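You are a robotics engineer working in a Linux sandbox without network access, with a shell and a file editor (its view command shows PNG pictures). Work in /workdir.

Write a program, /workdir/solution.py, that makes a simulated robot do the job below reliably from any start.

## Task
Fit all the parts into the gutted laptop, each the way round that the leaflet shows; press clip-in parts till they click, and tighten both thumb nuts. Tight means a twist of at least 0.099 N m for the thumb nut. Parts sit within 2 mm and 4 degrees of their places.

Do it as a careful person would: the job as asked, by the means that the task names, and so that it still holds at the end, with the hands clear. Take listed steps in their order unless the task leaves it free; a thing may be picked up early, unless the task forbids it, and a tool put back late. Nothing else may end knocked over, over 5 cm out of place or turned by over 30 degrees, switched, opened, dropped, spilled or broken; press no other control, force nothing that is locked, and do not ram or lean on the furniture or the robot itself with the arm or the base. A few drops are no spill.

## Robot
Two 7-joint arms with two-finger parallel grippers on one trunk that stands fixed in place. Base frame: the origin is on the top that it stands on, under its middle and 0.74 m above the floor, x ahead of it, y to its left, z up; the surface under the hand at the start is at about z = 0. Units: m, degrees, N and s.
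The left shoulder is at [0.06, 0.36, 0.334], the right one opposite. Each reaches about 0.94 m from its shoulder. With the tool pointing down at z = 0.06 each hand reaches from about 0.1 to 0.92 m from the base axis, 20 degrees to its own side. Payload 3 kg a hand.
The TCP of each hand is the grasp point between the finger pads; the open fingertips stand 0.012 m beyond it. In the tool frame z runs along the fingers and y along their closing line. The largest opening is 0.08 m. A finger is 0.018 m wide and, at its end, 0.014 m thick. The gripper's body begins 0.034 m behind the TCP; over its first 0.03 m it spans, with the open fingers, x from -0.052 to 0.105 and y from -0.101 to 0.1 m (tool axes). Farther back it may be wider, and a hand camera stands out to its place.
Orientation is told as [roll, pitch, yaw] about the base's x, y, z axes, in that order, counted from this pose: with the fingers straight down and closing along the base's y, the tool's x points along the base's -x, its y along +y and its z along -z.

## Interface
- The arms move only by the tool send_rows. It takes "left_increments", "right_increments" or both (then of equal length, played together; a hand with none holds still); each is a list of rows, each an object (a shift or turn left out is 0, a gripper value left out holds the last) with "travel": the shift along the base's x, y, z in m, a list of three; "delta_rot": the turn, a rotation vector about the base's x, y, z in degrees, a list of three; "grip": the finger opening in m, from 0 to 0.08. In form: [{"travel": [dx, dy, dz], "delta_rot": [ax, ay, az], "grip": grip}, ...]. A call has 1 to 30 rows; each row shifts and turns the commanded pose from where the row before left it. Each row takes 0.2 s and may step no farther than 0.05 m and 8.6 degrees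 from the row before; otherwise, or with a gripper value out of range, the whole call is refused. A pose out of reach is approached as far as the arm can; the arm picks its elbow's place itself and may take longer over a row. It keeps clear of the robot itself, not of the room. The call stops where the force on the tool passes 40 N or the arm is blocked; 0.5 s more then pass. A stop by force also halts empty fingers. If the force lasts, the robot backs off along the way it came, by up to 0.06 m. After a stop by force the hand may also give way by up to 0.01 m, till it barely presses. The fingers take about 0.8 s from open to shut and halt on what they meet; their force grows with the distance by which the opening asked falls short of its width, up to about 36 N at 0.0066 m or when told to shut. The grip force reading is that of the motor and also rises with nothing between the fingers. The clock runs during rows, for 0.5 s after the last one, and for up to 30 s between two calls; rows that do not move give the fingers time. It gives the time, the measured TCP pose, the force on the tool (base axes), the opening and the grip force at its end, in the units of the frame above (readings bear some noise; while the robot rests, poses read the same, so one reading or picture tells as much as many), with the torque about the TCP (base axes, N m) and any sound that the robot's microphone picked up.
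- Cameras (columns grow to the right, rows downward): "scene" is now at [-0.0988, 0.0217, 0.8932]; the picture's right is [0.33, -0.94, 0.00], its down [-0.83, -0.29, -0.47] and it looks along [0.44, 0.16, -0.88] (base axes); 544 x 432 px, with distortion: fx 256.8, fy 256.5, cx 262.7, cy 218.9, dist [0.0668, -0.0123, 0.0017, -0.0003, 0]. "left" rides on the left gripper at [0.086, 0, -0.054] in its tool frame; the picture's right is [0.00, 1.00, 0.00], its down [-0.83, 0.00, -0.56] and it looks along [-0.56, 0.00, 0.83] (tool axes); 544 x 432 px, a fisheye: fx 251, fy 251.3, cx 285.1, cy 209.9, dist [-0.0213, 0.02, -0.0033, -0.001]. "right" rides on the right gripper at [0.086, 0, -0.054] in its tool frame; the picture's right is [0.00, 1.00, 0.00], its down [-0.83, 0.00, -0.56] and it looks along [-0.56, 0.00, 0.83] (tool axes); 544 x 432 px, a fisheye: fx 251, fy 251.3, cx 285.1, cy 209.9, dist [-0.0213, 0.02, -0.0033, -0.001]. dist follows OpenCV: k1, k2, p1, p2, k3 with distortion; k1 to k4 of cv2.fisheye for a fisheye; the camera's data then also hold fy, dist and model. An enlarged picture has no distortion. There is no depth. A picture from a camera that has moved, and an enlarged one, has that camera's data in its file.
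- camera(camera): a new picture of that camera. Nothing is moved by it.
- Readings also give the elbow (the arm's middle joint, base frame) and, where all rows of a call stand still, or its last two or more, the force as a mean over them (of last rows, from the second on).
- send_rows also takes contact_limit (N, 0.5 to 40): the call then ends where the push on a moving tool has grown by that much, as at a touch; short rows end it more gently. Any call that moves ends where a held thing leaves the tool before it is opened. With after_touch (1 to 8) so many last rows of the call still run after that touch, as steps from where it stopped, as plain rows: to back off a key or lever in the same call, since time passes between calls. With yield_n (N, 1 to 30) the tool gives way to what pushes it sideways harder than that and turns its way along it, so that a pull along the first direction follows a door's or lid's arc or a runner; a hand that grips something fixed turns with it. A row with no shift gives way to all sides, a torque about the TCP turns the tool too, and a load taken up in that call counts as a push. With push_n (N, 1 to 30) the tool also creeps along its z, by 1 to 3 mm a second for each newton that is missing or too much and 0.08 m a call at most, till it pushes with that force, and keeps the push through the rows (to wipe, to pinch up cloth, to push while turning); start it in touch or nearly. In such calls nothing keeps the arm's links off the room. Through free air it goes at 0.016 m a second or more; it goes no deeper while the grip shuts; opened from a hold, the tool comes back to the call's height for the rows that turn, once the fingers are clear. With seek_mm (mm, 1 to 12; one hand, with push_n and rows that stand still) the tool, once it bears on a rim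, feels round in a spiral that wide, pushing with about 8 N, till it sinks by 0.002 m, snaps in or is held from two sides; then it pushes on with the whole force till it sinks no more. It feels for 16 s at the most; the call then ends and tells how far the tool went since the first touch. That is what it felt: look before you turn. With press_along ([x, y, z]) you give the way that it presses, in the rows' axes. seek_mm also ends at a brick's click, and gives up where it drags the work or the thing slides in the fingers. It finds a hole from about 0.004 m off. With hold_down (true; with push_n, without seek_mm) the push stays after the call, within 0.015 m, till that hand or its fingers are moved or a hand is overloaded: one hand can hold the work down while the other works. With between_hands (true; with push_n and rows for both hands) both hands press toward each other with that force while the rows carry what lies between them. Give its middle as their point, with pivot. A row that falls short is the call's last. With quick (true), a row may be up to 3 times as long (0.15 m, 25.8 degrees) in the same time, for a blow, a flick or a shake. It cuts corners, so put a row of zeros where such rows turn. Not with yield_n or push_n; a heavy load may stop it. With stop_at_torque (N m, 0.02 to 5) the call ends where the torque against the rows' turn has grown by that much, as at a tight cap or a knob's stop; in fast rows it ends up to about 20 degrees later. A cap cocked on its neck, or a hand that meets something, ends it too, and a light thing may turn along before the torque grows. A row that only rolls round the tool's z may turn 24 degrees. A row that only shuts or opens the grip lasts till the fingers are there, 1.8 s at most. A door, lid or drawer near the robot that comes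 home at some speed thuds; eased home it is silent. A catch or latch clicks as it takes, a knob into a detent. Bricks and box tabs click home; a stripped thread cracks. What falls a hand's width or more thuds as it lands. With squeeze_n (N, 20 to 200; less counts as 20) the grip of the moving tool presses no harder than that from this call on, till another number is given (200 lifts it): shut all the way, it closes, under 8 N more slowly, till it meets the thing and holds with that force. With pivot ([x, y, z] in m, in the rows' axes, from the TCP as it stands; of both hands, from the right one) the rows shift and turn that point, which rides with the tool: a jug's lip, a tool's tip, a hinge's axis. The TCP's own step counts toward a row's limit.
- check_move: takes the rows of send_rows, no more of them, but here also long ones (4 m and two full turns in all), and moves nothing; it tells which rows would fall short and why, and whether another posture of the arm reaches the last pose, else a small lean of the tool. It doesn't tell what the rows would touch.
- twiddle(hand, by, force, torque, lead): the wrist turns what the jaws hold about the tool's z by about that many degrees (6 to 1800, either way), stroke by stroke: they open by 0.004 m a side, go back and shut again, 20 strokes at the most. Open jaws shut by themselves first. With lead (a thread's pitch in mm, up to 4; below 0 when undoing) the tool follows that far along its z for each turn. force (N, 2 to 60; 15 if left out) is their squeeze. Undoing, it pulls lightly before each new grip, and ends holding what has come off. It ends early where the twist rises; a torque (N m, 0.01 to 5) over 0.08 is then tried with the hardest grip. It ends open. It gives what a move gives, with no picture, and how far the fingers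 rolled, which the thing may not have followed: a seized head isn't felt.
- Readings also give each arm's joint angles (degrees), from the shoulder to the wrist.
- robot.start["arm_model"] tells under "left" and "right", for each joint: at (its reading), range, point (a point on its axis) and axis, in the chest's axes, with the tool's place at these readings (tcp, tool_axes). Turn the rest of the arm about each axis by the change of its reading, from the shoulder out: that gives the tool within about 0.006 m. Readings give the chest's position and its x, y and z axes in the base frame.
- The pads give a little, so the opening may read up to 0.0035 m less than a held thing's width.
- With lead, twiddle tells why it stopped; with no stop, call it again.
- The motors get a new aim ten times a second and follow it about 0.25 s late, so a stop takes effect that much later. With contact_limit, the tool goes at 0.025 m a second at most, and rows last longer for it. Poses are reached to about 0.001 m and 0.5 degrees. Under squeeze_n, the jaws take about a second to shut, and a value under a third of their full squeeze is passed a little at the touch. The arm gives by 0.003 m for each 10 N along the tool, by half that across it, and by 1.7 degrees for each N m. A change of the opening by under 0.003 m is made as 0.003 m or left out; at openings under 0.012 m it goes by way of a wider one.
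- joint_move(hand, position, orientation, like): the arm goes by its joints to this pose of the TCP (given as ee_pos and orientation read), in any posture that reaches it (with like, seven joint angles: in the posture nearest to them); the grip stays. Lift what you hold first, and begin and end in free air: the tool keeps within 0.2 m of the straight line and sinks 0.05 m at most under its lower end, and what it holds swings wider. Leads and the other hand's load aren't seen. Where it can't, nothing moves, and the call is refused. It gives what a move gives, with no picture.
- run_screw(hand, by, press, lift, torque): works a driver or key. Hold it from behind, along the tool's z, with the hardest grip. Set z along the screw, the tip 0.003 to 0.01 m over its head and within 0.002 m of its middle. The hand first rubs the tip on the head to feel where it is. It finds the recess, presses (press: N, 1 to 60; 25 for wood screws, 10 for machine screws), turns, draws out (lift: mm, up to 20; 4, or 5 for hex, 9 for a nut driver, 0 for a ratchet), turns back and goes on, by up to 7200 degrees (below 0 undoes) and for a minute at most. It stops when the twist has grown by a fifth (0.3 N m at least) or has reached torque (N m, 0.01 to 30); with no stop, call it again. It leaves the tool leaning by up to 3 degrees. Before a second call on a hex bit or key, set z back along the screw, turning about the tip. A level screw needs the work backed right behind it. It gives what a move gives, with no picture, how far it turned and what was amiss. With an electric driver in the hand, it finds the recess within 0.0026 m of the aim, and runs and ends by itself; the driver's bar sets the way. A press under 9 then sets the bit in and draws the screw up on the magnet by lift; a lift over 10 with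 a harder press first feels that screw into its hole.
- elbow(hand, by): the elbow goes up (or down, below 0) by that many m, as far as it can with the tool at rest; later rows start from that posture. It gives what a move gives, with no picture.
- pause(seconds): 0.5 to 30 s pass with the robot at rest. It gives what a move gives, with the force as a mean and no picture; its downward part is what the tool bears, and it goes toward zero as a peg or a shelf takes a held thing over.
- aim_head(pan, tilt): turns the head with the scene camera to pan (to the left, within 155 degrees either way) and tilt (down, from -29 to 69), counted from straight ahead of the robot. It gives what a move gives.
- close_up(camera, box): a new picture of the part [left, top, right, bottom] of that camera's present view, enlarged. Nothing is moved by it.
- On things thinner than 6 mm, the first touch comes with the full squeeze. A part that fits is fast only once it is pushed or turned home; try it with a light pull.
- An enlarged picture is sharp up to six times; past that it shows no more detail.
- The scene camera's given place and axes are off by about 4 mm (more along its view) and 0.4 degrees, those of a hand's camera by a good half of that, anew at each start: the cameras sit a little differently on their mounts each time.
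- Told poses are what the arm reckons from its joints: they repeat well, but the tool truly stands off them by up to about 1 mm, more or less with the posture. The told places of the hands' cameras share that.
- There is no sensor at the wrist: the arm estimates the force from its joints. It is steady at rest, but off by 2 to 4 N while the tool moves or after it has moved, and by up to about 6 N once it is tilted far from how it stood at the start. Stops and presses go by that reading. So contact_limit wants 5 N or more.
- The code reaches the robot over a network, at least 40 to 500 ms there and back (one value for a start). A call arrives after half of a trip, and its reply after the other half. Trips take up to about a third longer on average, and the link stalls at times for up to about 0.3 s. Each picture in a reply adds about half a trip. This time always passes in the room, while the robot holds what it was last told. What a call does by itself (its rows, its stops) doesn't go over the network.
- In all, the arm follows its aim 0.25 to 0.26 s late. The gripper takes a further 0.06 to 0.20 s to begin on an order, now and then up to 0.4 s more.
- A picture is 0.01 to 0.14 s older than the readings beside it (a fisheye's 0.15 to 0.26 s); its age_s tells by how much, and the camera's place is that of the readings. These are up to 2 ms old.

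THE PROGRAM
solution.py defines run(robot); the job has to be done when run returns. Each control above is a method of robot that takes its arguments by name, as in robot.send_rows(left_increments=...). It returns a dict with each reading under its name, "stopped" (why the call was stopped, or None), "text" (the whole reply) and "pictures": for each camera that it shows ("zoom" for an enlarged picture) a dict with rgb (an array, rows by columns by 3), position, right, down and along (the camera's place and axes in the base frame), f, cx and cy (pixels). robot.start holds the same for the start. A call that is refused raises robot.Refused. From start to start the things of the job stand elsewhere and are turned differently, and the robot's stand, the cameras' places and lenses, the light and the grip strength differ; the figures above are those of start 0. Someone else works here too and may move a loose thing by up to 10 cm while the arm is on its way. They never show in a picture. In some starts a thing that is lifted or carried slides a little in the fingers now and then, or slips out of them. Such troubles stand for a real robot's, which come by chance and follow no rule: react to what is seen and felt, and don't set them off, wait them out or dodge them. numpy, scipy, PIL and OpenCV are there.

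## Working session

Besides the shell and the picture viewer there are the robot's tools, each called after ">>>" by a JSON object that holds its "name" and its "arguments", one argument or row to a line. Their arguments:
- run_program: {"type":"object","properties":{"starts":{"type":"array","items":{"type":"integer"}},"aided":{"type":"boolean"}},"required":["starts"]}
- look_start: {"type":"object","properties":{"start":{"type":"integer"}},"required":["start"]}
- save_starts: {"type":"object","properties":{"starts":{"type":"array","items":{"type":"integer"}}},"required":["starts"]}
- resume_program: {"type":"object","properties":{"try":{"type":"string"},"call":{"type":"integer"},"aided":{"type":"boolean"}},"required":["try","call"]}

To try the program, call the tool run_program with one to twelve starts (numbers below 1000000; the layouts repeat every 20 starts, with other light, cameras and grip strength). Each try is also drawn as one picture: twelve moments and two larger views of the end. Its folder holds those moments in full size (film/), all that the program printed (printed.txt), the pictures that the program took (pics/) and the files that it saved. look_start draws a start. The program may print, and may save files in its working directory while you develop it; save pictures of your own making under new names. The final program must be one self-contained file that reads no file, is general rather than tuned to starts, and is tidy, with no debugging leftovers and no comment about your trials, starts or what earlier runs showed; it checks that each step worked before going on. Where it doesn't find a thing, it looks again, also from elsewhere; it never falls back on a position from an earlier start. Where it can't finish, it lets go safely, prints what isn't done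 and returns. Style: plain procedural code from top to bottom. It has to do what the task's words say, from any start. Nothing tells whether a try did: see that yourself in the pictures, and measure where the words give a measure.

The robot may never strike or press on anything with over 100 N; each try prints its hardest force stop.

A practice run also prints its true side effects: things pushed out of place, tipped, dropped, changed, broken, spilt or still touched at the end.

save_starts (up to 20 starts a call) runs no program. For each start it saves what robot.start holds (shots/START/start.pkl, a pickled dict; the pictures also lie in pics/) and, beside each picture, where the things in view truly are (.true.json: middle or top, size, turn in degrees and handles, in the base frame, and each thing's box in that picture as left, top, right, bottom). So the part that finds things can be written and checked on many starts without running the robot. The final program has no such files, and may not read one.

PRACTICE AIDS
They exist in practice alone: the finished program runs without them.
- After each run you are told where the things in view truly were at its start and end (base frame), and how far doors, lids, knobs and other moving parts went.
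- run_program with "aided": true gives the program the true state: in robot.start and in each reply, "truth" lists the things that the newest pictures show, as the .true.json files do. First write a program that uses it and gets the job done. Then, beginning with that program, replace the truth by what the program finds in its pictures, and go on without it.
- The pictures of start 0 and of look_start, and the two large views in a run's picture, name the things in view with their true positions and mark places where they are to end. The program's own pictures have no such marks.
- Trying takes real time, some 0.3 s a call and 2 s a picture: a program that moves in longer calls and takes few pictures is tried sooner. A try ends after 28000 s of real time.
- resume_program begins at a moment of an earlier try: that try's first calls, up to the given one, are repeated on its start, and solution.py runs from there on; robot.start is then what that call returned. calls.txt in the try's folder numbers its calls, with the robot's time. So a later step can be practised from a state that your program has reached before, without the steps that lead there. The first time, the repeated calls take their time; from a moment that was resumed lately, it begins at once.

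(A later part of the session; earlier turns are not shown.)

```bash
cd /workdir; cat src/50_finding.py src/60_locating.py
```

```text
# ---------------------------------------------------------------- finding a thing in a picture

def radius(model):
    return max(norm(shape["rim"], axis=1).max() for shape in model)


def paint(model, to_pixels, size):
    """The model's colour and height in each pixel, drawn slice by slice from the bottom up."""
    colour, height, slices = np.full((*size, 3), TABLE, np.uint8), np.full(size, -1.0, np.float32), []
    for k, shape in enumerate(model):
        levels = np.linspace(shape["low"], shape["high"], int(np.ceil((shape["high"] - shape["low"]) / (0.4 * MM))) + 1)
        rims = to_pixels(np.concatenate(np.broadcast_arrays(shape["rim"], levels[:, None, None]), axis=2)[..., :3])
        rims = np.clip(rims * 16, -2 ** 20, 2 ** 20).astype(np.int32)
        if rims.max((0, 1)).min() > 0 and (rims.min((0, 1)) < (16 * size[1], 16 * size[0])).all():
            side = [0.55 * c for c in shape["colour"]]
            slices += [(z, k, rim, shape["colour"] if z == levels[-1] else side) for z, rim in zip(levels, rims)]
    for z, _, rim, tone in sorted(slices, key=lambda s: s[:2]):
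        cv2.fillPoly(colour, [rim], tone, cv2.LINE_8, 4)
        cv2.fillPoly(height, [rim], float(z), cv2.LINE_8, 4)
    return colour, height


def tint_and_light(rgb):
    """The tint as a complex number, which white glare leaves as it is, and the brightness."""
    red, green, blue = np.moveaxis(rgb, -1, 0)
    return red - 0.94 * green + 1j * (blue - 1.01 * green), rgb.mean(-1)


def likeness(view, colour):
    """How much each pixel looks like the colour, in shade or under glare, from 0 to 1."""
    if colour not in view["maps"]:
        tint, light = tint_and_light(view["rgb"][::2, ::2] * arms[view["hand"]]["gain"])
        own_tint, own_light = tint_and_light(np.float32(colour))
        if abs(own_tint) > 20:
            like = np.exp(-0.5 * (np.angle(tint / own_tint) / 0.26) ** 2) * np.clip(2.4 * np.abs(tint / own_tint) - 0.5, 0, 1)
        else:
            lighter = np.log((light + 30) / (own_light + 30))
            lighter = np.clip(lighter, -0.1 if colour == DARK else -9, 0 if colour in (STEEL, WHITE) else 9)
            like = np.exp(-0.5 * ((np.abs(tint) / (8 + 0.06 * light)) ** 4 + (lighter / 0.28) ** 2))
        view["maps"][colour] = np.float32(like)
    return view["maps"][colour]


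def stencils(model, pixel):
    """For each colour of the model, and for the ground about it, where it lies when seen from above."""
    half = int(radius(model) / pixel) + 5
    fine = 3 * (2 * half + 1)
    colour, height = paint(model, lambda p: 3 * p[..., :2] / pixel + (fine - 1) / 2, (fine, fine))
    masks = {tone: (colour == tone).all(2) & (height >= 0) for tone in {s["colour"] for s in model} - {HOLE}}
    if TABLE not in masks:
        away = cv2.distanceTransform(np.uint8(height < 0), cv2.DIST_L2, 3)
        masks["ground"] = (away > 3) & (away < 12)
    masks = {tone: cv2.resize(np.float32(mask), None, fx=1 / 3, fy=1 / 3, interpolation=cv2.INTER_AREA) ** 2
             for tone, mask in masks.items()}
    return {tone: mask for tone, mask in masks.items() if mask.sum() > 1}, np.median(height[height >= 0])


def search(kind, view, near, reach, turns=180, fineness=14):
    """The poses within reach of one, at its level, where the picture's colours suit the thing: (score, pose)."""
    model = MODELS[kind]
    pixel = np.clip(radius(model) / fineness, 0.5 * MM, 60 * MM / fineness)
    masks, top = stencils(model, pixel)
    half = len(next(iter(masks.values()))) // 2
    steps = np.arange(-int(reach / pixel) - half - 1, int(reach / pixel) + half + 2) * pixel
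    x, y = np.meshgrid(steps + near[0, 3], steps + near[1, 3])
    pixels = project(view, np.dstack([x, y, 0 * x + near[2, 3] + top]))
    open_view = sample(1 - view["hidden"], pixels, cv2.INTER_NEAREST)
    blur, maps = 0.25 * pixel * view["f"] / norm(view["pose"][:3, 3] - near[:3, 3]), {}
    for tone in masks:
        image = likeness(view, tone) if tone != "ground" else np.maximum.reduce(
            [likeness(view, TABLE), likeness(view, PINK), likeness(view, DARK) * (near[2, 3] > 8 * MM),
             0.25 - 0.25 * likeness(view, model[0]["colour"])])
        maps[tone] = np.where(open_view, sample(cv2.GaussianBlur(image, (0, 0), blur), pixels / 2), np.float32(0.2))
    turns = min(turns, ALIKE_AFTER.get(kind, 360) / 2) * (ALIKE_AFTER.get(kind, 360) > 90)
    yaws = heading(near) + np.linspace(-turns, turns, 2 * int(turns * DEGREE * radius(model) / pixel / 2.2) + 1)
    weights = {tone: 2 if tone == "ground" else min(1, mask.sum() / 20) for tone, mask in masks.items()}
    scores = []
    for yaw in yaws:
        spin, total = cv2.getRotationMatrix2D((half, half), -yaw, 1), 0
        for tone, mask in masks.items():
            share = cv2.matchTemplate(maps[tone], cv2.warpAffine(mask, spin, mask.shape) / mask.sum(), cv2.TM_CCORR)
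            total = total + weights[tone] * np.log(np.maximum(share, 0) + 0.02)
        scores.append(np.exp(total / sum(weights.values())))
    best, which = np.max(scores, axis=0), np.argmax(scores, axis=0)
    rows, cols = np.nonzero((best >= cv2.dilate(best, np.ones((half, half), np.uint8))) & (best > 0.25))
    found = [(best[r, c], flat(x[0, c + half], y[r + half, 0], near[2, 3], yaws[which[r, c]])) for r, c in zip(rows, cols)]
    return sorted(found, key=lambda f: -f[0])


def edge_points(model):
    """Points on the upper and lower rims, the way each rim runs there, and whether it is a lower one."""
    found, spacing = [], np.clip(radius(model) / 60, 0.6 * MM, 1.2 * MM)
    for shape in model:
        if shape["sharp"]:
            side = np.roll(shape["rim"], -1, 0) - shape["rim"]
            length = norm(side, axis=1)
            ends = np.cumsum(length)
            count = max(12, int(ends[-1] / spacing))
            along = (np.arange(count) + 0.5) * ends[-1] / count
            k = np.searchsorted(ends, along)
            way = side[k] / length[k, None]
            xy = shape["rim"][k] + side[k] - way * (ends[k] - along)[:, None]
            for lower, z in enumerate([shape["high"]] + [shape["low"]] * int(shape["high"] - shape["low"] > 0.7 * MM)):
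                found.append(np.c_[xy, np.full(count, z), way, np.zeros(count), np.full(count, lower)])
    return np.vstack(found)


def visible_edges(model, edges, pose, view):
    """The edge points that the view should show, the picture's normal at each, and the step in colour across it."""
    colour, height = paint(model, lambda p: project(view, carry(pose, p)), view["hidden"].shape)
    points, way, lower = edges[:, :3], edges[:, 3:6], edges[:, 6] > 0
    pixels = project(view, carry(pose, points))
    run = project(view, carry(pose, points + 0.1 * MM * way)) - pixels
    normal = run[:, ::-1] * (1, -1) / (norm(run, axis=1)[:, None] + 1e-9)
    eye = carry(inv(pose), view["pose"][:3, 3]) - points
    sides = pixels[:, None] + normal[:, None] * np.array([[-2.0], [2.0]])
    step = np.diff(sample(colour, sides, cv2.INTER_NEAREST).astype(float), axis=1)[:, 0]
    seen = (pixels > 5).all(1) & (pixels < np.array(height.shape[::-1]) - 6).all(1) & (np.abs(step).sum(1) > 8)
    seen &= ~lower | (way[:, 1] * eye[:, 0] - way[:, 0] * eye[:, 1] > 0.05 * eye[:, 2])
    seen &= carry(inv(view["pose"]) @ pose, points)[:, 2] > 0.03
    seen &= sample(height, sides, cv2.INTER_NEAREST).min(1) < points[:, 2] + 0.25 * MM
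    seen &= sample(view["hidden"], pixels, cv2.INTER_NEAREST)[:, 0] == 0
    return points[seen], normal[seen], step[seen], view["f"] / norm(eye[seen], axis=1)


def find_edges(view, pixels, normal, step, reach):
    """Where along its normal each edge lies in the picture, and how clear it is."""
    reach = np.maximum(reach, 2.0)[:, None]
    span = int(reach.max()) + 3
    offsets = np.arange(-span, span + 1.0)
    line = pixels[:, None] + normal[:, None] * offsets[:, None]
    slope = np.gradient(sum(sample(view["rgb"], line + k * normal[:, None, ::-1] * (1, -1)) for k in (-2, 0, 2)) / 3, axis=1)
    size = norm(slope, axis=2)
    agree = np.einsum("nsc,nc->ns", slope, step / norm(step, axis=1)[:, None]) / (size + 1e-6)
    peak = (size >= np.roll(size, 1, 1)) & (size > np.roll(size, -1, 1)) & (np.abs(offsets) <= reach)
    score = peak * size / (size + 6) * (1.5 + agree) * np.exp(-0.7 * (offsets / reach) ** 2)
    each, best = np.arange(len(pixels)), np.clip(score.argmax(1), 1, 2 * span - 1)
    a, b, c = (size[each, best + k] for k in (-1, 0, 1))
    shift = offsets[best] + np.clip(0.5 * (a - c) / np.minimum(a - 2 * b + c, -1e-6), -0.5, 0.5)
    clear = (score[each, best] > 0) * b ** 2 / (b ** 2 + 16) * np.where(agree[each, best] > 0, 1, 0.3)
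    return pixels + normal * shift[:, None], clear


def fit(model, guess, spread, view, reach):
    """Move the model from a guess until its edges lie on the picture's: (pose, covariance, share of edges found)."""
    edges, pose, firmness = edge_points(model), guess, inv(spread)
    for turn_number in range(9):
        if turn_number % 3 == 0:
            points, normal, step, scale = visible_edges(model, edges, pose, view)
            if len(points) < 15:
                return guess, spread, 0.0
        span = np.maximum(max(0.4 * MM, reach * 0.68 ** turn_number), 2 / scale)
        target, clear = find_edges(view, project(view, carry(pose, points)), normal, step, span * scale)
        trust = clear * min(1, 25 / len(points)) / ((0.1 * MM) ** 2 + (0.4 / scale) ** 2)
        for _ in range(3):
            in_camera = inv(view["pose"]) @ pose
            seen = carry(in_camera, points)
            miss = ((project(view, carry(pose, points)) - target) * normal).sum(1) / scale
            pull = np.c_[normal, -(normal * seen[:, :2]).sum(1) / seen[:, 2]] @ in_camera[:3, :3]
            slope = np.c_[pull, np.cross(points, pull)] * (view["f"] / seen[:, 2] / scale)[:, None]
            weight = trust / (1 + (miss / (0.45 * span)) ** 2) ** 2
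            total = slope.T @ (slope * weight[:, None]) + firmness
            pose = pose @ nudge(-np.linalg.solve(total, slope.T @ (weight * miss) + firmness @ difference(inv(guess) @ pose)))
    contrast = np.minimum(norm(step, axis=1), 60)
    return pose, inv(total), np.average(clear * (np.abs(miss) < np.maximum(0.25 * MM, 1 / scale)), weights=contrast)


# ---------------------------------------------------------------- where the things are

laptop = {}     # its pose, its model with all that is fitted so far, and those parts' poses in it
DRIFT = doubt(0.25, 0.2, 0.05, 0.08)        # what a move of the arm adds to the doubt about a thing's pose


def moved(model, pose, sharp=True):
    return [dict(shape, rim=shape["rim"] @ pose[:2, :2].T + pose[:2, 3], low=shape["low"] + pose[2, 3],
                 high=shape["high"] + pose[2, 3], sharp=shape["sharp"] and sharp) for shape in model]


def corners(model):
    return np.vstack([np.c_[shape["rim"], np.full(len(shape["rim"]), shape[level])]
                      for shape in model for level in ("low", "high")])


def levelled(pose, level):
    return flat(pose[0, 3], pose[1, 3], level, heading(pose))


def tilt(pose):
    return np.degrees(np.arccos(min(1, abs(pose[2, 2]))))


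def within(kind, pose, point, margin=0.0):
    rim = MODELS[kind][0]["rim"]
    return (np.abs(carry(inv(pose), point)[..., :2]) < rim.max(0) + margin).all(-1)


def could_lie(kind, pose):
    """Whether a loose part can be here: on the table, and not in the place of a fitted twin."""
    twins = [laptop["pose"] @ place for name, place in laptop.get("fitted", []) if name == kind]
    return pose[0, 3] > room["front"] - 0.02 and room_gap(pose[None, :3, 3])[0] > 0 \
        and all(apart(pose, twin) > 0.015 for twin in twins)


def sightings(kind, views, near, reach):
    """Where the views show a loose thing of this kind, the surest first: (score, pose)."""
    model, level = MODELS[kind], TRAY if kind in CARDS else 5 * MM if kind == "main board" else 0
    found = []
    for view in views:
        centre = view["point"] if near is None else near[:3, 3]
        start = flat(*centre[:2], level if near is None else max(centre[2], 0), -90)
        found += [(score, pose, view) for score, pose in search(kind, view, start, reach, 40 if kind == "laptop" else 180)
                  if could_lie(kind, pose)]
    checked = []
    for score, pose, view in sorted(found, key=lambda f: -f[0])[:12]:
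        spread = doubt(4, 5, 4 if kind == "main board" else 0.5, 6)
        pose, _, share = fit(model, pose, spread, view, max(3 * MM, radius(model) / 20))
        checked.append((score * share, pose))
    distinct = []
    for score, pose in sorted(checked, key=lambda f: -f[0]):
        if score > 0.15 and all(apart(pose, better) > 0.015 for _, better in distinct):
            distinct.append((score, pose))
    return distinct


def take_stock(robot, kinds, turned=0):
    """Survey the table and note where the things of these kinds seem to be."""
    survey(robot, turned)
    if "leaflet" not in room:
        found = [f for view in room["views"] for f in search("leaflet", view, flat(*view["point"], -90), 0.25, 20)]
        if not found:
            raise Trouble("the leaflet is not in sight")
        room["leaflet"] = max(found, key=lambda f: f[0])[1]
    room["seen"] = {}
    for kind in sorted(kinds, key=lambda k: -radius(MODELS[k])):
        larger = [(name, found[0][1]) for name, found in room["seen"].items() if found and name != "laptop"]
        found = [(score * (0.4 if any(within(*thing, pose[:3, 3]) for thing in larger) else 1), pose)
                 for score, pose in sightings(kind, room["views"], None, 0.25)]
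        room["seen"][kind] = sorted(found, key=lambda f: -f[0])[:4]


def settle(kind, pose, view):
    """Fit a loose thing closely; where it seems to lie flat on the table or on the tray, use that knowledge."""
    model, eye = MODELS[kind], view["pose"][:3, 3]
    pose, spread, share = fit(model, pose, doubt(3, 4, 3, 4), view, 2.5 * MM)
    tried, top = [(share - 0.1, (pose, spread, share))], carry(pose, (0, 0, model[0]["high"]))
    for level in arms[view["hand"]]["level"] + np.array([0, TRAY][:1 + (kind in CARDS)]):
        if abs(pose[2, 3] - level) < 2 * MM + 4 * np.sqrt(spread[2, 2]):
            x, y, _ = eye + (top - eye) * (eye[2] - level - model[0]["high"]) / (eye[2] - top[2])
            found = fit(model, flat(x, y, level, heading(pose)), doubt(1.5, 0.35, 0.15, 2), view, 1.2 * MM)
            tried.append((found[2], found))
    return max(tried, key=lambda t: t[0])[1]


def look_over(robot, point, height, reach, turned=0):
    """A view of a point from above, by the nearer hand that can get there."""
    for hand in sorted(HANDS, key=lambda h: strain(h, point)):
        try:
            overlook(robot, hand, point, height, turned)
            return picture_of(robot, hand, point, reach)
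        except Trouble:
            continue
    raise Trouble("no hand can look there")


def strain(hand, point):
    return abs(norm(arms[hand]["points"][0, :2] - point[:2]) - 0.46) + 0.08 * arms[hand]["parked"]


def locate(robot, kind):
    """Find a loose part from close by: where it was last seen, and failing that anywhere on the table."""
    for turned in (None, 90, -90):
        if turned is not None:
            print(f"Looking all over the table for the {kind}.")
            take_stock(robot, room["seen"], turned)
        places = room["seen"][kind]
        while places:
            near = places.pop(0)[1]
            for aside in (0, 100):
                view = look_over(robot, near[:3, 3], 0.2, 0.16, aside)
                found = sightings(kind, [view], near, 0.13)
                good = [pose for score, pose in found if score > max(0.28, 0.7 * found[0][0])]
                if good:
                    pose = min(good, key=lambda p: apart(p, near))
                    places[:] = [(s, p) for s, p in places if apart(p, pose) > 0.015]
                    return settle(kind, pose, view)[0], view
    raise Trouble(f"the {kind} is nowhere to be seen")


def find_laptop(robot):
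    """Find the laptop anew, by its rim and by whatever is fitted in it."""
    for turned in (0, 90, -90):
        view = look_over(robot, laptop["pose"][:3, 3], OVER_ALL, 0.3, turned)
        for pose in [laptop["pose"]] + [p for _, p in search("laptop", view, levelled(laptop["pose"], 0), 0.13, 40)[:3]]:
            pose = fit(laptop["model"], pose, doubt(8, 3, 0.3, 3), view, 9 * MM)[0]
            pose, _, share = fit(laptop["model"], pose, doubt(3, 2, 0.3, 1), view, 2.5 * MM)
            if share > 0.45:
                laptop["pose"] = pose
                return
    raise Trouble("the laptop is not to be found")


def calibrate(robot, hand):
    """Feel the laptop's floor, view it from several sides, and work out how the camera truly sits on the hand."""
    spots = carry(laptop["pose"], np.array([(85, -70, 0), (85, 35, 0), (-15, 35, 0), (-44, -70, 0)]) * MM)
    spot = min(spots, key=lambda point: strain(hand, point))
    plain = bearing_of(hand, spot)
    above = go(robot, hand, [upright(*spot[:2], CRUISE, plain + aside) for aside in (0, 45, -45, 90, -90)])
    grip(robot, hand, 0)
    floor = raised(above, 10 * MM + TIP - CRUISE)
    glide(robot, hand, raised(floor, 6 * MM))
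    level = lower(robot, hand, raised(floor, -4 * MM), steer=False) - 4 * MM
    if abs(level) > 3 * MM:
        raise Trouble(f"the {hand} hand does not feel the laptop's floor")
    glide(robot, hand, above)
    grip(robot, hand, 0.08)
    views = []
    for aside, height, ahead in ((0, 0.25, 0.05), (0, 0.075, 0), (-80, 0.09, -0.02), (-160, 0.12, -0.04),
                                 (80, 0.09, -0.02), (150, 0.12, -0.04), (30, 0.15, 0.06), (-40, 0.12, -0.05)):
        pose = upright(*carry(flat(*spot[:2], height, plain + aside), (-ahead, 0, 0)), plain + aside)
        if reachable(hand, pose):
            go(robot, hand, [pose])
            views.append(picture_of(robot, hand, spot, 0.16))
    place, mount = levelled(laptop["pose"], level), np.eye(4)
    for spread, reach in ((doubt(6, 4, 0.4, 1), 9 * MM), (doubt(2, 2, 0.4, 0.5), 2.5 * MM), (doubt(2, 2, 0.4, 0.5), MM)):
        seen = []
        for view in views:
            view["pose"] = view["told"] @ mount
            pose, unsure, share = fit(laptop["model"], place, spread, view, reach)
            if share > 0.3:
                seen.append((view["told"], inv(view["pose"]) @ pose, inv(np.linalg.cholesky(unsure + DRIFT))))

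        def misses(x):
            truly = place @ flat(x[6], x[7], 0, x[8] / DEGREE)
            return np.concatenate([x[:6] / (5 * MM, 5 * MM, 5 * MM, 0.006, 0.006, 0.006)] + [
                scale @ difference(inv(told @ nudge(x[:6]) @ relative) @ truly) for told, relative, scale in seen])

        if len(seen) < 3:
            raise Trouble(f"the {hand} camera cannot make out the laptop")
        x = least_squares(misses, np.zeros(9), loss="soft_l1", x_scale=MM).x
        place, mount = place @ flat(x[6], x[7], 0, x[8] / DEGREE), nudge(x[:6])
    arms[hand]["mount"], arms[hand]["level"], laptop["pose"] = mount, level, place
```

```bash
cd /workdir; cat src/70_handling.py src/90_run.py; cat dev/wrap.py; cat dev/off.py; cat sm.sh lg.sh; cat solution.py
```

```text
# ---------------------------------------------------------------- taking and setting down a part

def grips(kind):
    """Each way to hold a part, with its cost: the tool's pose on the part, the width, how early to let go."""
    for rank, (x, y, line, width, tip, early) in enumerate(GRIPS[kind]):
        for flip, lean in itertools.product((0, 180), (0, 15, -15, 28, -28)):
            if lean == 0 or kind not in CARDS:
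                edge = np.array([0.009 * np.sign(lean) * 0.6, 0, TIP])
                lowest = TIP * np.cos(lean * DEGREE) + 0.009 * abs(np.sin(lean * DEGREE))
                tool = upright(0, 0, tip * MM + lowest, flip + 90 * (line == "x"), lean)
                tool[:2, 3] = np.array([x, y]) * MM - (tool[:3, :3] @ edge)[:2]
                yield {"cost": 2 * rank + abs(lean) / 6, "tool": tool, "width": width * MM, "early": early * MM}


def variants(kind, pose):
    return [pose @ flat(0, 0, 0, spin) for spin in range(0, 360, ALIKE_AFTER.get(kind, 360))]


def crowding(view, kind, part, hold):
    """How much of the ground where the fingers would come down is taken by other things, from 0 to 1."""
    if kind == "main board" or kind == "port board" or part[2, 3] > 5 * MM:
        return 0.0
    under = [(x, side * (hold["width"] / 2 + y), 0) for x in (-0.008, 0, 0.008) for y in (0.009, 0.014, 0.02) for side in (1, -1)]
    pixels = project(view, carry(part @ hold["tool"], under) * (1, 1, 0))
    return 1 - np.minimum(1, 2 * sample(likeness(view, TABLE), pixels / 2, outside=0.5)).mean()


def effort(hand, pose):
    """How awkward it is to work at a pose; infinite where the hand cannot."""
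    joints = next(postures(hand, pose), None)
    if joints is None or not reachable(hand, at_height(pose, CRUISE)):
        return np.inf
    return abs(joints[4]) / 50 + max(0, 50 - joints[3]) / 10 + max(0, joints[3] - 160) / 8


def plans(kind, part, seat, view):
    """The ways to take the part and set it in its seat with one grip, the best first: (cost, hand, part, grip)."""
    found = []
    for hand, hold in itertools.product(HANDS, grips(kind)):
        if found and hold["cost"] > min(f[0] for f in found):
            continue
        cost = hold["cost"] + effort(hand, seat @ hold["tool"]) + 0.5 * arms[hand]["parked"]
        for pose in variants(kind, part) if np.isfinite(cost) else []:
            spin = abs((heading(pose) - heading(seat) + 180) % 360 - 180)
            total = cost + effort(hand, pose @ hold["tool"]) + spin / 200 + 12 * crowding(view, kind, pose, hold)
            if np.isfinite(total):
                found.append((total, hand, pose, hold))
    return sorted(found, key=lambda f: f[0])


def view_of(robot, hand, kind, pose):
    return picture_of(robot, hand, carry(pose, corners(MODELS[kind]).mean(0)), 1.15 * radius(MODELS[kind]) + 0.012)


def pick(robot, hand, kind, part, hold):
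    """Look at the part from above and from the grip's own side, close on it, and lift it."""
    model, opening = MODELS[kind], hold["width"] + (0.008 if kind == "main board" else 0.012)
    hover = at_height(part @ hold["tool"], CRUISE + 0.01)
    go(robot, hand, [at_height(hover @ frame((-ahead, 0, 0)), hover[2, 3]) for ahead in (0.06, 0.03, 0)])
    grip(robot, hand, opening + 0.02)
    part, spread, share = settle(kind, part, view_of(robot, hand, kind, part))
    if share < 0.35:
        raise Trouble(f"the {kind} is not where it was")
    travel(robot, hand, [at_height(part @ hold["tool"], CRUISE)])
    glide(robot, hand, raised(part @ hold["tool"], 0.026), pace=0.015)
    lower(robot, hand, raised(part @ hold["tool"], 0.016), 10 * MM)
    part, spread, share = fit(model, part, spread + DRIFT, view_of(robot, hand, kind, part), 1.5 * MM)
    if share < 0.3:
        raise Trouble(f"the {kind} is not where it was")
    grip(robot, hand, opening)
    if lower(robot, hand, part @ hold["tool"], 4 * MM) > 0.8 * MM:
        raise Trouble(f"the fingers met something on their way to the {kind}")
    grip(robot, hand, hold["width"] + 1.5 * MM)
    grip(robot, hand, hold["width"] - 2 * MM)
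    if not hold["width"] - 4.5 * MM < grip(robot, hand, 0) < hold["width"] + 1.5 * MM:
        raise Trouble(f"the fingers did not close on the {kind}")
    in_hand = inv(tool_pose(hand)) @ part
    rim = carry(in_hand, corners(model))
    rim = rim[np.argmax(rim @ np.array(list(itertools.product((-1, 1), repeat=3))).T, axis=0)]
    arms[hand]["load"] = dict(hold, kind=kind, taken=in_hand, pose=in_hand, balls=np.c_[rim, np.full(8, 4 * MM)])
    glide(robot, hand, raised(tool_pose(hand), 0.012), pace=0.004)
    glide(robot, hand, at_height(tool_pose(hand), CRUISE), pace=0.015)
    check_load(robot, hand)


def play(in_hand, *sigmas):
    """The covariance of a held part's pose, from millimetres and degrees along the tool's axes at the fingertips."""
    back, arm = in_hand[:3, :3].T, np.cross(np.eye(3), in_hand[:3, 3] - (0, 0, TIP))
    change = np.block([[back, -back @ arm], [0 * back, back]]) * np.multiply(sigmas, [MM] * 3 + [DEGREE] * 3)
    return change @ change.T


def check_load(robot, hand):
    """See how the part sits in the fingers: as it was taken, shifted by their closing, or slid."""
    load, tool = arms[hand]["load"], tool_pose(hand)
    if now[hand + "_finger_gap"] < load["width"] - 5 * MM:
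        raise Trouble(f"the {load['kind']} has slipped out")
    view, tried = view_of(robot, hand, load["kind"], tool @ load["taken"]), []
    for sigmas, reach in (((0.15, 0.3, 0.15, 0.5, 0.3, 0.4), 0.7), ((0.2, 0.8, 0.4, 3, 0.5, 1.5), 2), ((3, 0.8, 3, 3, 8, 1.5), 4)):
        pose, _, share = fit(MODELS[load["kind"]], tool @ load["taken"], play(load["taken"], *sigmas), view, reach * MM)
        tried.append((share - 0.05 * len(tried), len(tried), inv(tool) @ pose))
    share, changed, load["pose"] = max(tried, key=lambda t: t[0])
    if share < 0.25:
        raise Trouble(f"the {load['kind']} has slid too far in the fingers")
    if changed:
        load["taken"] = load["pose"]


def check_laptop(robot, hand, point, spread, covered=()):
    """Measure the laptop's pose from where the hand is; give the covariance and the view."""
    camera = carry(tool_pose(hand), CAMERA[:3, 3])
    view = picture_of(robot, hand, point + 0.3 * (camera - point) * (1, 1, 0), 0.12)
    if arms[hand]["load"]:
        load = arms[hand]["load"]
        for shape in MODELS[load["kind"]][:3]:
            hide(view, carry(tool_pose(hand) @ load["pose"], corners([shape])), 5)
    pose, unsure, share = fit(laptop["model"] + list(covered), laptop["pose"], spread, view, 2 * np.sqrt(spread[0, 0]) + 0.6 * MM)
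    if share < 0.35:
        raise Trouble("the laptop is not where it was")
    laptop["pose"] = pose
    return unsure, view


def set_in(robot, hand, seat):
    """Carry the held part over its seat, line it up by sight, and lower it in."""
    load = arms[hand]["load"]

    def aim(height):
        tool = laptop["pose"] @ seat @ inv(load["pose"])
        askew = np.degrees(np.arcsin(tool[2, 1])) * (load["kind"] in CARDS)
        return raised(tool @ frame((0, 0, TIP), turn(x=askew)) @ frame((0, 0, -TIP)), height)

    go(robot, hand, [at_height(aim(0), CRUISE)])
    unsure = doubt(1.5, 0.6, 0.15, 0.3)
    for height in (0.022, 0.011, 0):
        check_load(robot, hand)
        unsure = check_laptop(robot, hand, (laptop["pose"] @ seat)[:3, 3], unsure)[0] + DRIFT
        if height:
            glide(robot, hand, aim(height + 8 * MM), pace=0.01) if height > 0.02 else None
            lower(robot, hand, aim(height), 4 * MM)
    lower(robot, hand, aim(4 * MM), 1.5 * MM)
    return lower(robot, hand, aim(load["early"]), 1.5 * MM, steer=False) + load["early"]


def let_go(robot, hand, room_to_open=1.5 * MM):
    grip(robot, hand, max(0.015, arms[hand]["load"]["width"] + 2 * room_to_open))
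    arms[hand]["load"] = None
    glide(robot, hand, raised(tool_pose(hand), 0.018), pace=0.006)


def press(robot, hand, kind, seat):
    """Press the part with the shut fingertips; give how far over its seat it stays."""
    x, y, top = np.array(PRESS[kind]) * MM
    spot, tool = carry(laptop["pose"] @ seat, (x, y, top)), tool_pose(hand)
    down = frame(spot - tool[:3, :3] @ (0, 0, TIP), tool[:3, :3])
    glide(robot, hand, raised(down, 0.016))
    grip(robot, hand, 0)
    lower(robot, hand, raised(down, 6 * MM), 6 * MM)
    rest, since = force(hand), len(sounds)
    lower(robot, hand, raised(down, -2 * MM), steer=False)
    gap = push(robot, hand, rest, 31, since) - down[2, 3]
    glide(robot, hand, raised(down, 0.03), pace=0.01)
    return gap


def inspect(robot, hand, kind, seat):
    """Where the part lies in the laptop, seen from over it, and how clearly."""
    point = (laptop["pose"] @ seat)[:3, 3]
    overlook(robot, hand, point, 0.1, heading(tool_pose(hand)) - bearing_of(hand, point))
    grip(robot, hand, 0.06)
    check_laptop(robot, hand, point, doubt(1.2, 0.6, 0.15, 0.3), moved(MODELS[kind], seat, False))
    view = view_of(robot, hand, kind, laptop["pose"] @ seat)
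    pose, _, share = fit(MODELS[kind], laptop["pose"] @ seat, doubt(1.5, 0.7, 1, 2), view, 2 * MM)
    return inv(laptop["pose"]) @ pose, share


def screw_down(robot, hand, left):
    """Run the held nut down its stud, of which so much is left, and tighten it; tell whether the twist was reached."""
    send(robot, hand, [{"travel": [0, 0, 1.5 * MM]}, {}])
    send(robot, hand, [{"delta_rot": [0, 0, -10]}] * 9)
    arms[hand]["load"], to_go = None, 360 * (left / PITCH + 2)
    while to_go > 0 and not now["stopped"]:
        now.update(robot.twiddle(hand=hand, by=float(np.clip(to_go, 120, 720)), lead=PITCH / MM, torque=TIGHT))
        to_go -= max(now["fingers rolled"], 120)
    reached = "torque" in str(now["stopped"])
    now.update(robot.twiddle(hand=hand, by=120, lead=PITCH / MM, torque=1.25 * TIGHT))
    glide(robot, hand, raised(tool_pose(hand), 0.018), pace=0.006)
    return reached


# ---------------------------------------------------------------- the job

def get_ready(robot):
    now.update(robot.start)
    learn_arms(robot.start)
    measure_room(robot)
    for hand in HANDS:
        tool = tool_pose(hand)
        glide(robot, hand, frame((-0.02 * (tool[0, 3] > 0.4), 0, max(0, OVER_ALL - tool[2, 3]))) @ tool)
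    take_stock(robot, ["laptop", *GRIPS])
    laptop.update(pose=room["seen"].pop("laptop")[0][1], model=list(MODELS["laptop"]), fitted=[])
    for hand in HANDS[::-1]:
        calibrate(robot, hand)


def run(robot):
    get_ready(robot)
import sys,time,pickle,traceback
sys.path.insert(0,'/workdir/dev')
import numpy as np, cv2
import main as m
np.set_printoptions(suppress=True,linewidth=200)
LOG=open('log.txt','w',buffering=1); T0=time.time(); N=dict(pic=0,call=0)
def log(*a): print('%4d %5.0f'%(N['call'],time.time()-T0),*a,file=LOG)
def ps(p):
    e=m.Rotation.from_matrix(p[:3,:3]).as_euler('xyz',degrees=True); return '(%.2f %.2f %.2f | %.2f %.2f %.2f)'%(*(p[:3,3]*1e3),*e)
class Proxy:
    def __init__(s,r): s._r=r; s.start=r.start; s.Refused=r.Refused
    def __getattr__(s,name):
        f=getattr(s._r,name)
        def call(**k):
            N['call']+=1
            try: r=f(**k)
            except s.Refused as e: log(name,'REFUSED',e); N['call']-=1; raise
            if name in('camera','close_up','aim_head','check_move'): return r
            h=k.get('hand') or ('left' if 'left_increments' in k else 'right')
            opt={a:b for a,b in k.items() if 'increments' not in a and a not in('hand','position','orientation','like')}
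            dq=np.abs(np.array(k['like'])-r[h+'_joint angles']).max().round() if 'like' in k else ''
            extra=[l for l in r['text'].split('\n') if not l.startswith(('left_','right_','time_s','chest','head pan','stopped in')) and 'joints allow' not in l]
            rows=k.get(h+'_increments')
            if rows: dq=np.round(np.sum([x.get('travel',[0,0,0]) for x in rows],0)*1e3,1).tolist(),np.round(np.sum([x.get('delta_rot',[0,0,0]) for x in rows],0),1).tolist()
            log(name[:4],h[0],opt or '',dq,'t',r['time_s'],'(%.1f %.1f %.1f)'%tuple(np.array(r[h+'_ee_pos'])*1e3),r[h+'_orientation'],'F',r[h+'_contact_force'],'gap',r[h+'_finger_gap'],'gf',r[h+'_gripper_force'],'STOP %s'%r['stopped'] if r['stopped'] else '',' / '.join(extra)[:400])
            return r
        return call
def pack(v):
    d={k:x for k,x in v.items() if k not in('rgb','hidden','maps')}
    d['jpg']=cv2.imencode('.jpg',np.clip(v['rgb'][...,::-1]*0.85,0,255).astype(np.uint8),[1,96,cv2.IMWRITE_JPEG_SAMPLING_FACTOR,cv2.IMWRITE_JPEG_SAMPLING_FACTOR_444])[1]; d['hid']=cv2.imencode('.png',v['hidden'])[1]; return d
_pic=m.picture_of
def pic(robot,hand,point,reach):
    v=_pic(robot,hand,point,reach); v['n']=N['pic']; N['pic']+=1; v['hand']=hand; v['tool']=m.tool_pose(hand)
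    pickle.dump(pack(v),open('v_%03d.pkl'%v['n'],'wb')); log('picture',v['n'],hand,np.round(point,3),reach); return v
m.picture_of=pic
def save(tag):
    room={k:v for k,v in m.room.items() if k!='views'}
    pickle.dump((room,m.arms,{k:v for k,v in m.now.items() if k!='pictures'},m.laptop,N['call']),open('ck_%s.pkl'%tag,'wb')); log('CHECKPOINT',tag,'call',N['call'])
def load(path,robot):
    r,a,n,l,c=pickle.load(open(path,'rb')); m.room.update(r); m.arms.update(a); m.now.update(n); m.now.update(robot.start); m.laptop.update(l); N['call']=c; m.room['views']=[]
def trace(name,show):
    f=getattr(m,name)
    def g(*a,**k):
        t=time.time()
        try: r=f(*a,**k)
        except m.Trouble as e: log('<'+name,'TROUBLE',e); raise
        log('<'+name,'%.1fs'%(time.time()-t),show(a,r)); return r
    setattr(m,name,g)
def sd(c): 
    s=np.sqrt(np.diag(c)); return '±(%.2f %.2f %.2f | %.2f %.2f %.2f)'%(*(s[:3]*1e3),*np.degrees(s[3:]))
_fit=m.fit
def fit(model,guess,spread,view,reach):
    r=_fit(model,guess,spread,view,reach)
    if sys._getframe(1).f_code.co_name not in('sightings','calibrate'):
        log('   fit',sys._getframe(1).f_code.co_name,'v',view.get('n'),ps(r[0]),'d',ps(m.inv(guess)@r[0]),sd(r[1]),'share %.2f'%r[2])
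    return r
m.fit=fit
trace('locate',lambda a,r:(a[1],ps(r[0])))
trace('calibrate',lambda a,r:(a[1],ps(m.arms[a[1]]['mount']),ps(m.laptop['pose'])))
trace('plans',lambda a,r:[(round(c,1),h,round(m.heading(p)),ps(g['tool'])) for c,h,p,g in r[:2]])
trace('pick',lambda a,r:ps(m.arms[a[1]]['load']['pose']@a[4]['tool']))
trace('set_in',lambda a,r:r)
trace('press',lambda a,r:r)
trace('inspect',lambda a,r:(ps(m.inv(a[3])@r[0]),r[1]))

def steps(robot,a,b):
    for n,(kind,x,y,z) in list(enumerate(m.STEPS))[a:b]:
        seat=m.flat(x*m.MM,y*m.MM,z*m.MM)
        part,view=m.locate(robot,kind)
        _,hand,part,hold=m.plans(kind,part,m.laptop['pose']@seat,view)[0]
        m.pick(robot,hand,kind,part,hold); save('picked%d'%n)
        if kind=='thumb nut':
            left=m.set_in(robot,hand,m.raised(seat,0.003))+0.003; save('in%d'%n); log('<screw',m.screw_down(robot,hand,left))
        else:
            m.set_in(robot,hand,seat); save('in%d'%n)
            m.let_go(robot,hand)
        if kind in m.PRESS: m.press(robot,hand,kind,seat)
        pose,share=m.inspect(robot,hand,kind,seat)
        m.laptop['model']+=m.moved(m.MODELS[kind],pose); m.laptop['fitted'].append((kind,pose)); save('done%d'%n)
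import sys,glob,pickle,json,time; sys.path[:0]=['/workdir/dev','/workdir']
import main as m
from main import *
from mont import mont
np.set_printoptions(suppress=True,linewidth=200)
def unpack(d):
    d=dict(d); d['rgb']=cv2.imdecode(d.pop('jpg'),1)[...,::-1].astype(np.float32)/0.85; d['hidden']=cv2.imdecode(d.pop('hid'),0); return d
def rundir(run): return sorted(glob.glob(f'/workdir/runs/{run}'))[-1]
def views(run,ids=None):
    d=rundir(run); return [unpack(pickle.load(open(f,'rb'))) for f in (sorted(glob.glob(d+'/v_*.pkl')) if ids is None else [d+'/v_%03d.pkl'%i for i in ids])]
def bgr(v,mask=False):
    im=np.clip(v['rgb'][...,::-1],0,255).astype(np.uint8).copy()
    if mask: im[v['hidden']>0,2]=np.minimum(im[v['hidden']>0,2].astype(int)+50,255)
    return im
def ps(p):
    e=Rotation.from_matrix(p[:3,:3]).as_euler('xyz',degrees=True); return '(%.2f %.2f %.2f | %.2f %.2f %.2f)'%(*(p[:3,3]*1e3),*e)
NAMES={'gutted laptop':'laptop','laptop speaker':'speaker','slim hard disk':'hard disk','flat battery pack':'battery'}
def truth(k):
    out=[]
    for f in glob.glob(f'/workdir/shots/{k}/pics/*.true.json'):
        for t in json.load(open(f))['things']:
            n=NAMES.get(t['name'],t['name']); p=flat(*t['centre'][:2],t['foot_top_z'][0],t['yaw'])
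            if n=='heat sink': p=p@flat(.0505,-.008,0)
            if not any(a==n and apart(b,p)<0.003 for a,b in out): out.append((n,p))
    return out
def setup(run,ids=None):
    r,a,n=pickle.load(open(rundir(run)+'/state.pkl','rb')); room.clear(); room.update(r); arms.update(a); now.update(n)
    room['views']=V=views(run,ids)
    for v in V: v['maps']={}
    return V
def overlay(model,pose,v,col=(255,0,255),im=None):
    pts=visible_edges(model,edge_points(model),pose,v)[0]; im=bgr(v,1) if im is None else im
    for p in project(v,carry(pose,pts)): cv2.circle(im,tuple((p*16).astype(int)),8,col,-1,cv2.LINE_AA,4)
    return im
CARDS=('processor','solid state stick','wifi card','ram module','coin cell')
COUNT={'ram module':2,'speaker':2,'hinge cover':2,'thumb nut':2}
def ck(path):
    r,a,n,l,c=pickle.load(open('/workdir/runs/'+path+'.pkl','rb')); room.update(r); arms.update(a); now.update(n); laptop.update(l)
def seat_of(n): return flat(*np.array(STEPS[n][1:])*MM)
# summary of a run: traces, sounds, stops
sh /workdir/lg.sh '/ <\|heard\|STOP\|REFUSED\|CHECKPOINT done/p' | grep -v "<plans\|<locate" 
d=${D:-$(ls -d /workdir/runs/* | tail -1)}; sed -n "$1" $d/log.txt | sed 's/np.float64//g; s/-0\.0\b/0/g; s/\b0\.0\b/0/g; s/(\[0, 0, 0\], \[0, 0, 0\])//; s/, \[0, 0, 0\])/)/; s/ t [0-9.]* / /; s/  */ /g' | cut -c1-${W:-230}
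import sys; sys.path.insert(0,'/workdir/dev')
from wrap import *
def run(robot):
    robot=Proxy(robot); m.now.update(robot.start); m.learn_arms(robot.start); m.measure_room(robot)
    r,a,n=pickle.load(open(sorted(__import__('glob').glob('/workdir/runs/01[678]_start1'))[-1]+'/state.pkl','rb'))
    m.room['leaflet']=pickle.load(open('/workdir/dev/seen1.pkl','rb'))[0]
    h='right'
    def ask(p):
        rows=m.rows_to(h,p,0.01)
        r=robot.check_move(**{h+'_increments':rows}); print(ps(m.tool_pose(h)),'->',ps(p),len(rows),r['text'][:600])
    m.go(robot,h,[m.upright(0.26,0,0.05,0)])
    ask(m.upright(0.0,0,0.05,0))
    m.go(robot,h,[m.upright(0.26,0,0.05,180)])
    ask(m.upright(0.0,0,0.05,180))
    m.go(robot,h,[m.upright(0.26,0,0.25,180)])
    ask(m.upright(0.0,0,0.25,180))
    m.go(robot,h,[m.upright(0.30,0.3,0.05,0)])
    ask(m.upright(0.08,0.34,0.05,0))
    for k,(p,pt) in enumerate(((m.upright(0.25,0.0,0.14,180,-35),(0.03,0,0.07)),(m.upright(0.1,-0.16,0.1,100,-30),(0.0,0,0.07)),(m.upright(0.2,0.12,0.08,215,-20),(0.0,0,0.07)))):
        try:
            m.go(robot,h,[p]); m.picture_of(robot,h,np.array(pt),0.13)
        except m.Trouble as e: print(e)
```

```bash
cd /workdir; for d in runs/02[3-9]_start0 runs/03[0-8]_start0; do [ -f $d/log.txt ] && grep -h "<set_in\|<press\|<inspect\|<locate\|<screw" $d/log.txt | sed 's/np.float64//g' | cut -c11-110 | sed "s|^|$(basename $d | cut -c1-3)|"; done | tail -90 | awk '{printf "%s ", $0; if ($0 ~ /inspect/) print ""}' | sed 's/  */ /g; s/[0-9.]*s //g' | cut -c1-260; ls -d runs/01[678]* | head -30 | tr '\n' ' '; for d in runs/017*; do stat -c '%n %y' $d/printed.txt; done; cat dev/study.py | head -60
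```

```text
023 <locate ('main board', '(187.49 720.46 9.92 | -0.23 -0.25 115.64)') 023 <set_in 0.00026983540741430667 023 <pres0.00031468419927029034 023 <inspect ('(-0.19 -0.26 0.44 | -0.16 0.05 0.12)', (0.8496310196256394)) 
024 <locate ('processor', '(269.08 -29.39 14.07 | -0.00 0.00 -92.67)') 024 <set_in 0.0015645043254201574 024 <presTROUBLE the right hand wastopped: stopped in row 2 (right hand): the force on the tool pa025 <locate ('processor', '(269.45 -29.37 14.07 | -0.00 0
025 <locate ('solid state stick', '(326.88 -55.88 14.20 | 0.00 0.00 -92.73)') 025 <set_in 0.0013609057001072733 025 <pres-0.0008731348549162674 025 <inspect ('(-0.36 -0.63 0.31 | -0.17 -0.18 0.66)', (0.5993886429279455)) 
025 <locate ('wifi card', '(266.17 -89.61 14.13 | -0.00 -0.00 -92.77)') 025 <set_in 0.003387875224037197 025 <pres7.710234924483694e-05 025 <inspect ('(-0.15 -0.18 0.26 | 0.25 -0.02 -0.36)', (0.9210918260351667)) 
025 <locate ('ram module', '(329.25 41.54 14.11 | 0.00 -0.00 -93.11)') 025 <set_in 0.0017626846143227702 025 <pres0.00025398074445909247 025 <inspect ('(-0.00 -0.23 0.25 | -0.30 0.20 0.05)', (0.6780643440864097)) 
025 <locate ('ram module', '(267.37 44.57 14.11 | -0.00 0.00 -92.81)') 025 <set_in 0.0011613122875415022 025 <pres-0.00031085817259206283 025 <inspect ('(-0.21 -0.40 0.11 | -0.21 -0.25 0.12)', (0.6841409891093412)) 
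025 <locate ('coin cell', '(319.39 -128.25 13.98 | 0.00 0.00 -90.21)') 025 <set_in 0.0022754772790687387 025 <pres9.230550578664953e-06 025 <inspect ('(-0.20 -0.26 -0.77 | 0.30 -0.69 -0.40)', (0.9286431956857636)) 
025 <locate ('cooling fan', '(369.40 790.04 0.39 | -0.01 0.02 -165.96)') 025 <set_in 0.0008653642858198612 025 <pres-0.0001223708486294134 025 <inspect ('(-0.67 -0.25 0.25 | 0.22 0.01 0.01)', (0.9826706729887068)) 
025 <locate ('port board', '(431.28 -198.95 0.19 | -0.01 -0.01 53.96)') 025 <set_in TROUBLE the left hand hano clear way to itaim 029 <locate ('port board', '(431.47 -198.96 0.18 | -0.01 -0.01 54.11)') 029 <set_in TROUBLE the left hand hano clear way to itaim 
032 <locate ('heat sink', '(378.51 554.69 0.18 | 0.03 0.03 -77.39)') 032 <set_in 0.0002242024905780085 032 <inspect ('(-0.45 -0.85 0.40 | 0.38 1.51 0.73)', (0.6255195134969611)) 
033 <locate ('thumb nut', '(195.66 -168.49 -16.87 | -1.03 -5.21 -74.65)') 034 <locate ('thumb nut', '(194.80 -164.14 0.13 | 0.00 -0.00 -91.28)') 034 <set_in 0.0021456617258497554 038 <inspect ('(-0.23 -0.16 -0.23 | 0.05 0.04 -0.50)', (0.8837675301013169)) 
038 <locate ('thumb nut', '(184.14 -55.14 0.09 | -0.00 -0.00 -92.07)') 038 <set_in 0.0020838276702806746 038 <screw True 038 <inspect ('(-0.64 0.45 0.02 | -0.04 -0.03 -0.09)', (0.996563849625764)) 
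038 <locate ('hinge cover', '(505.14 57.69 -5.51 | -2.80 -4.27 -14.46)') 038 <set_in 0.006724345573078776 038 <pres0.0018586249790613282 038 <inspect ('(-0.42 -0.31 1.32 | -0.99 -0.11 -0.03)', (0.8976234766279607)) 
038 <locate ('hinge cover', '(127.86 153.01 -5.36 | -0.89 3.59 -150.31)') 038 <set_in 0.006294400577362022 038 <pres-0.003254414288122974 038 <inspect ('(0.19 0.80 0.10 | 0.37 0.00 0.57)', (0.5505044162538015)) 
038 <locate ('charging jack', '(451.82 103.98 -2.36 | -3.69 -5.96 8.12)') 038 <set_in 0.003055874149965356 038 <pres-0.00014760727683730407 038 <inspect ('(0.27 0.23 0.50 | 0.05 -0.34 0.00)', (0.9437785872145196)) 
038 <locate ('hard disk', '(643.74 36.76 0.16 | 0.01 0.05 142.57)') 038 <set_in 0.0004014323049597625 038 <pres-0.0014599630672104472 038 <inspect ('(-0.34 -0.24 -0.82 | 0.30 0.48 0.19)', (0.7310938879630939)) 
038 <locate ('battery', '(582.99 145.75 2.33 | -2.40 2.09 14.33)') 038 <set_in TROUBLE the right hand hano clear way to itaim 
runs/016_start0 runs/016_start9 runs/017_start1 runs/017_start10 runs/017_start2 runs/017_start3 runs/017_start4 runs/017_start5 runs/017_start6 runs/017_start7 runs/017_start8 runs/018_start11 runs/018_start12 runs/018_start13 runs/018_start14 runs/018_start15 runs/018_start16 runs/018_start17 runs/018_start18 runs/018_start19 runs/017_start1/printed.txt 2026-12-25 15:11:13.292759179 +0000
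runs/017_start10/printed.txt 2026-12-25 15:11:00.946553458 +0000
runs/017_start2/printed.txt 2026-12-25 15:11:01.345898793 +0000
runs/017_start3/printed.txt 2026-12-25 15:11:20.328262821 +0000
runs/017_start4/printed.txt 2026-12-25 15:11:01.252724947 +0000
runs/017_start5/printed.txt 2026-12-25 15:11:13.369514524 +0000
runs/017_start6/printed.txt 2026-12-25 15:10:59.721898724 +0000
runs/017_start7/printed.txt 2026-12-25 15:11:11.809899234 +0000
runs/017_start8/printed.txt 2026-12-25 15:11:13.476467090 +0000
from off import *
def layout(k):
    r,a,n=pickle.load(open(rundir(f'01[678]_start{k}')+'/state.pkl','rb')); room.clear(); room.update(r); now.update(n)
    for h in HANDS: arms[h]=dict(a[h],load=None,parked=False,level=0,resting=np.array([[*a[h]['points'][1],0.1]]))
    leaf,seen=pickle.load(open(f'/workdir/dev/seen{k}.pkl','rb')); room['leaflet']=leaf
    for h in HANDS:
        q=next(postures(h,rest_poses(h)[0])); arms[h]['resting']=balls(h,q); arms[h]['rest']=q; now[h+'_joint angles']=q
    laptop['pose']=levelled(seen['laptop'][0][1],0)
    return seen
if __name__=='__main__':
  for k in range(20):
    seen=layout(k); L=laptop['pose']; s=''
    for n,(kind,*_) in enumerate(STEPS):
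        seat=L@seat_of(n); out=''
        for h in HANDS:
            c=min((g['cost']+effort(h,seat@g['tool']) for g in grips(kind)))
            out+=h[0].upper() if c<2 else h[0] if np.isfinite(c) else '-'
        s+=' '+out
    print('%2d'%k,'(%.2f %.2f %3.0f)'%(L[0,3],L[1,3],heading(L)),'rest',[round(arms[h]['rest'][0]) for h in HANDS],s)
```

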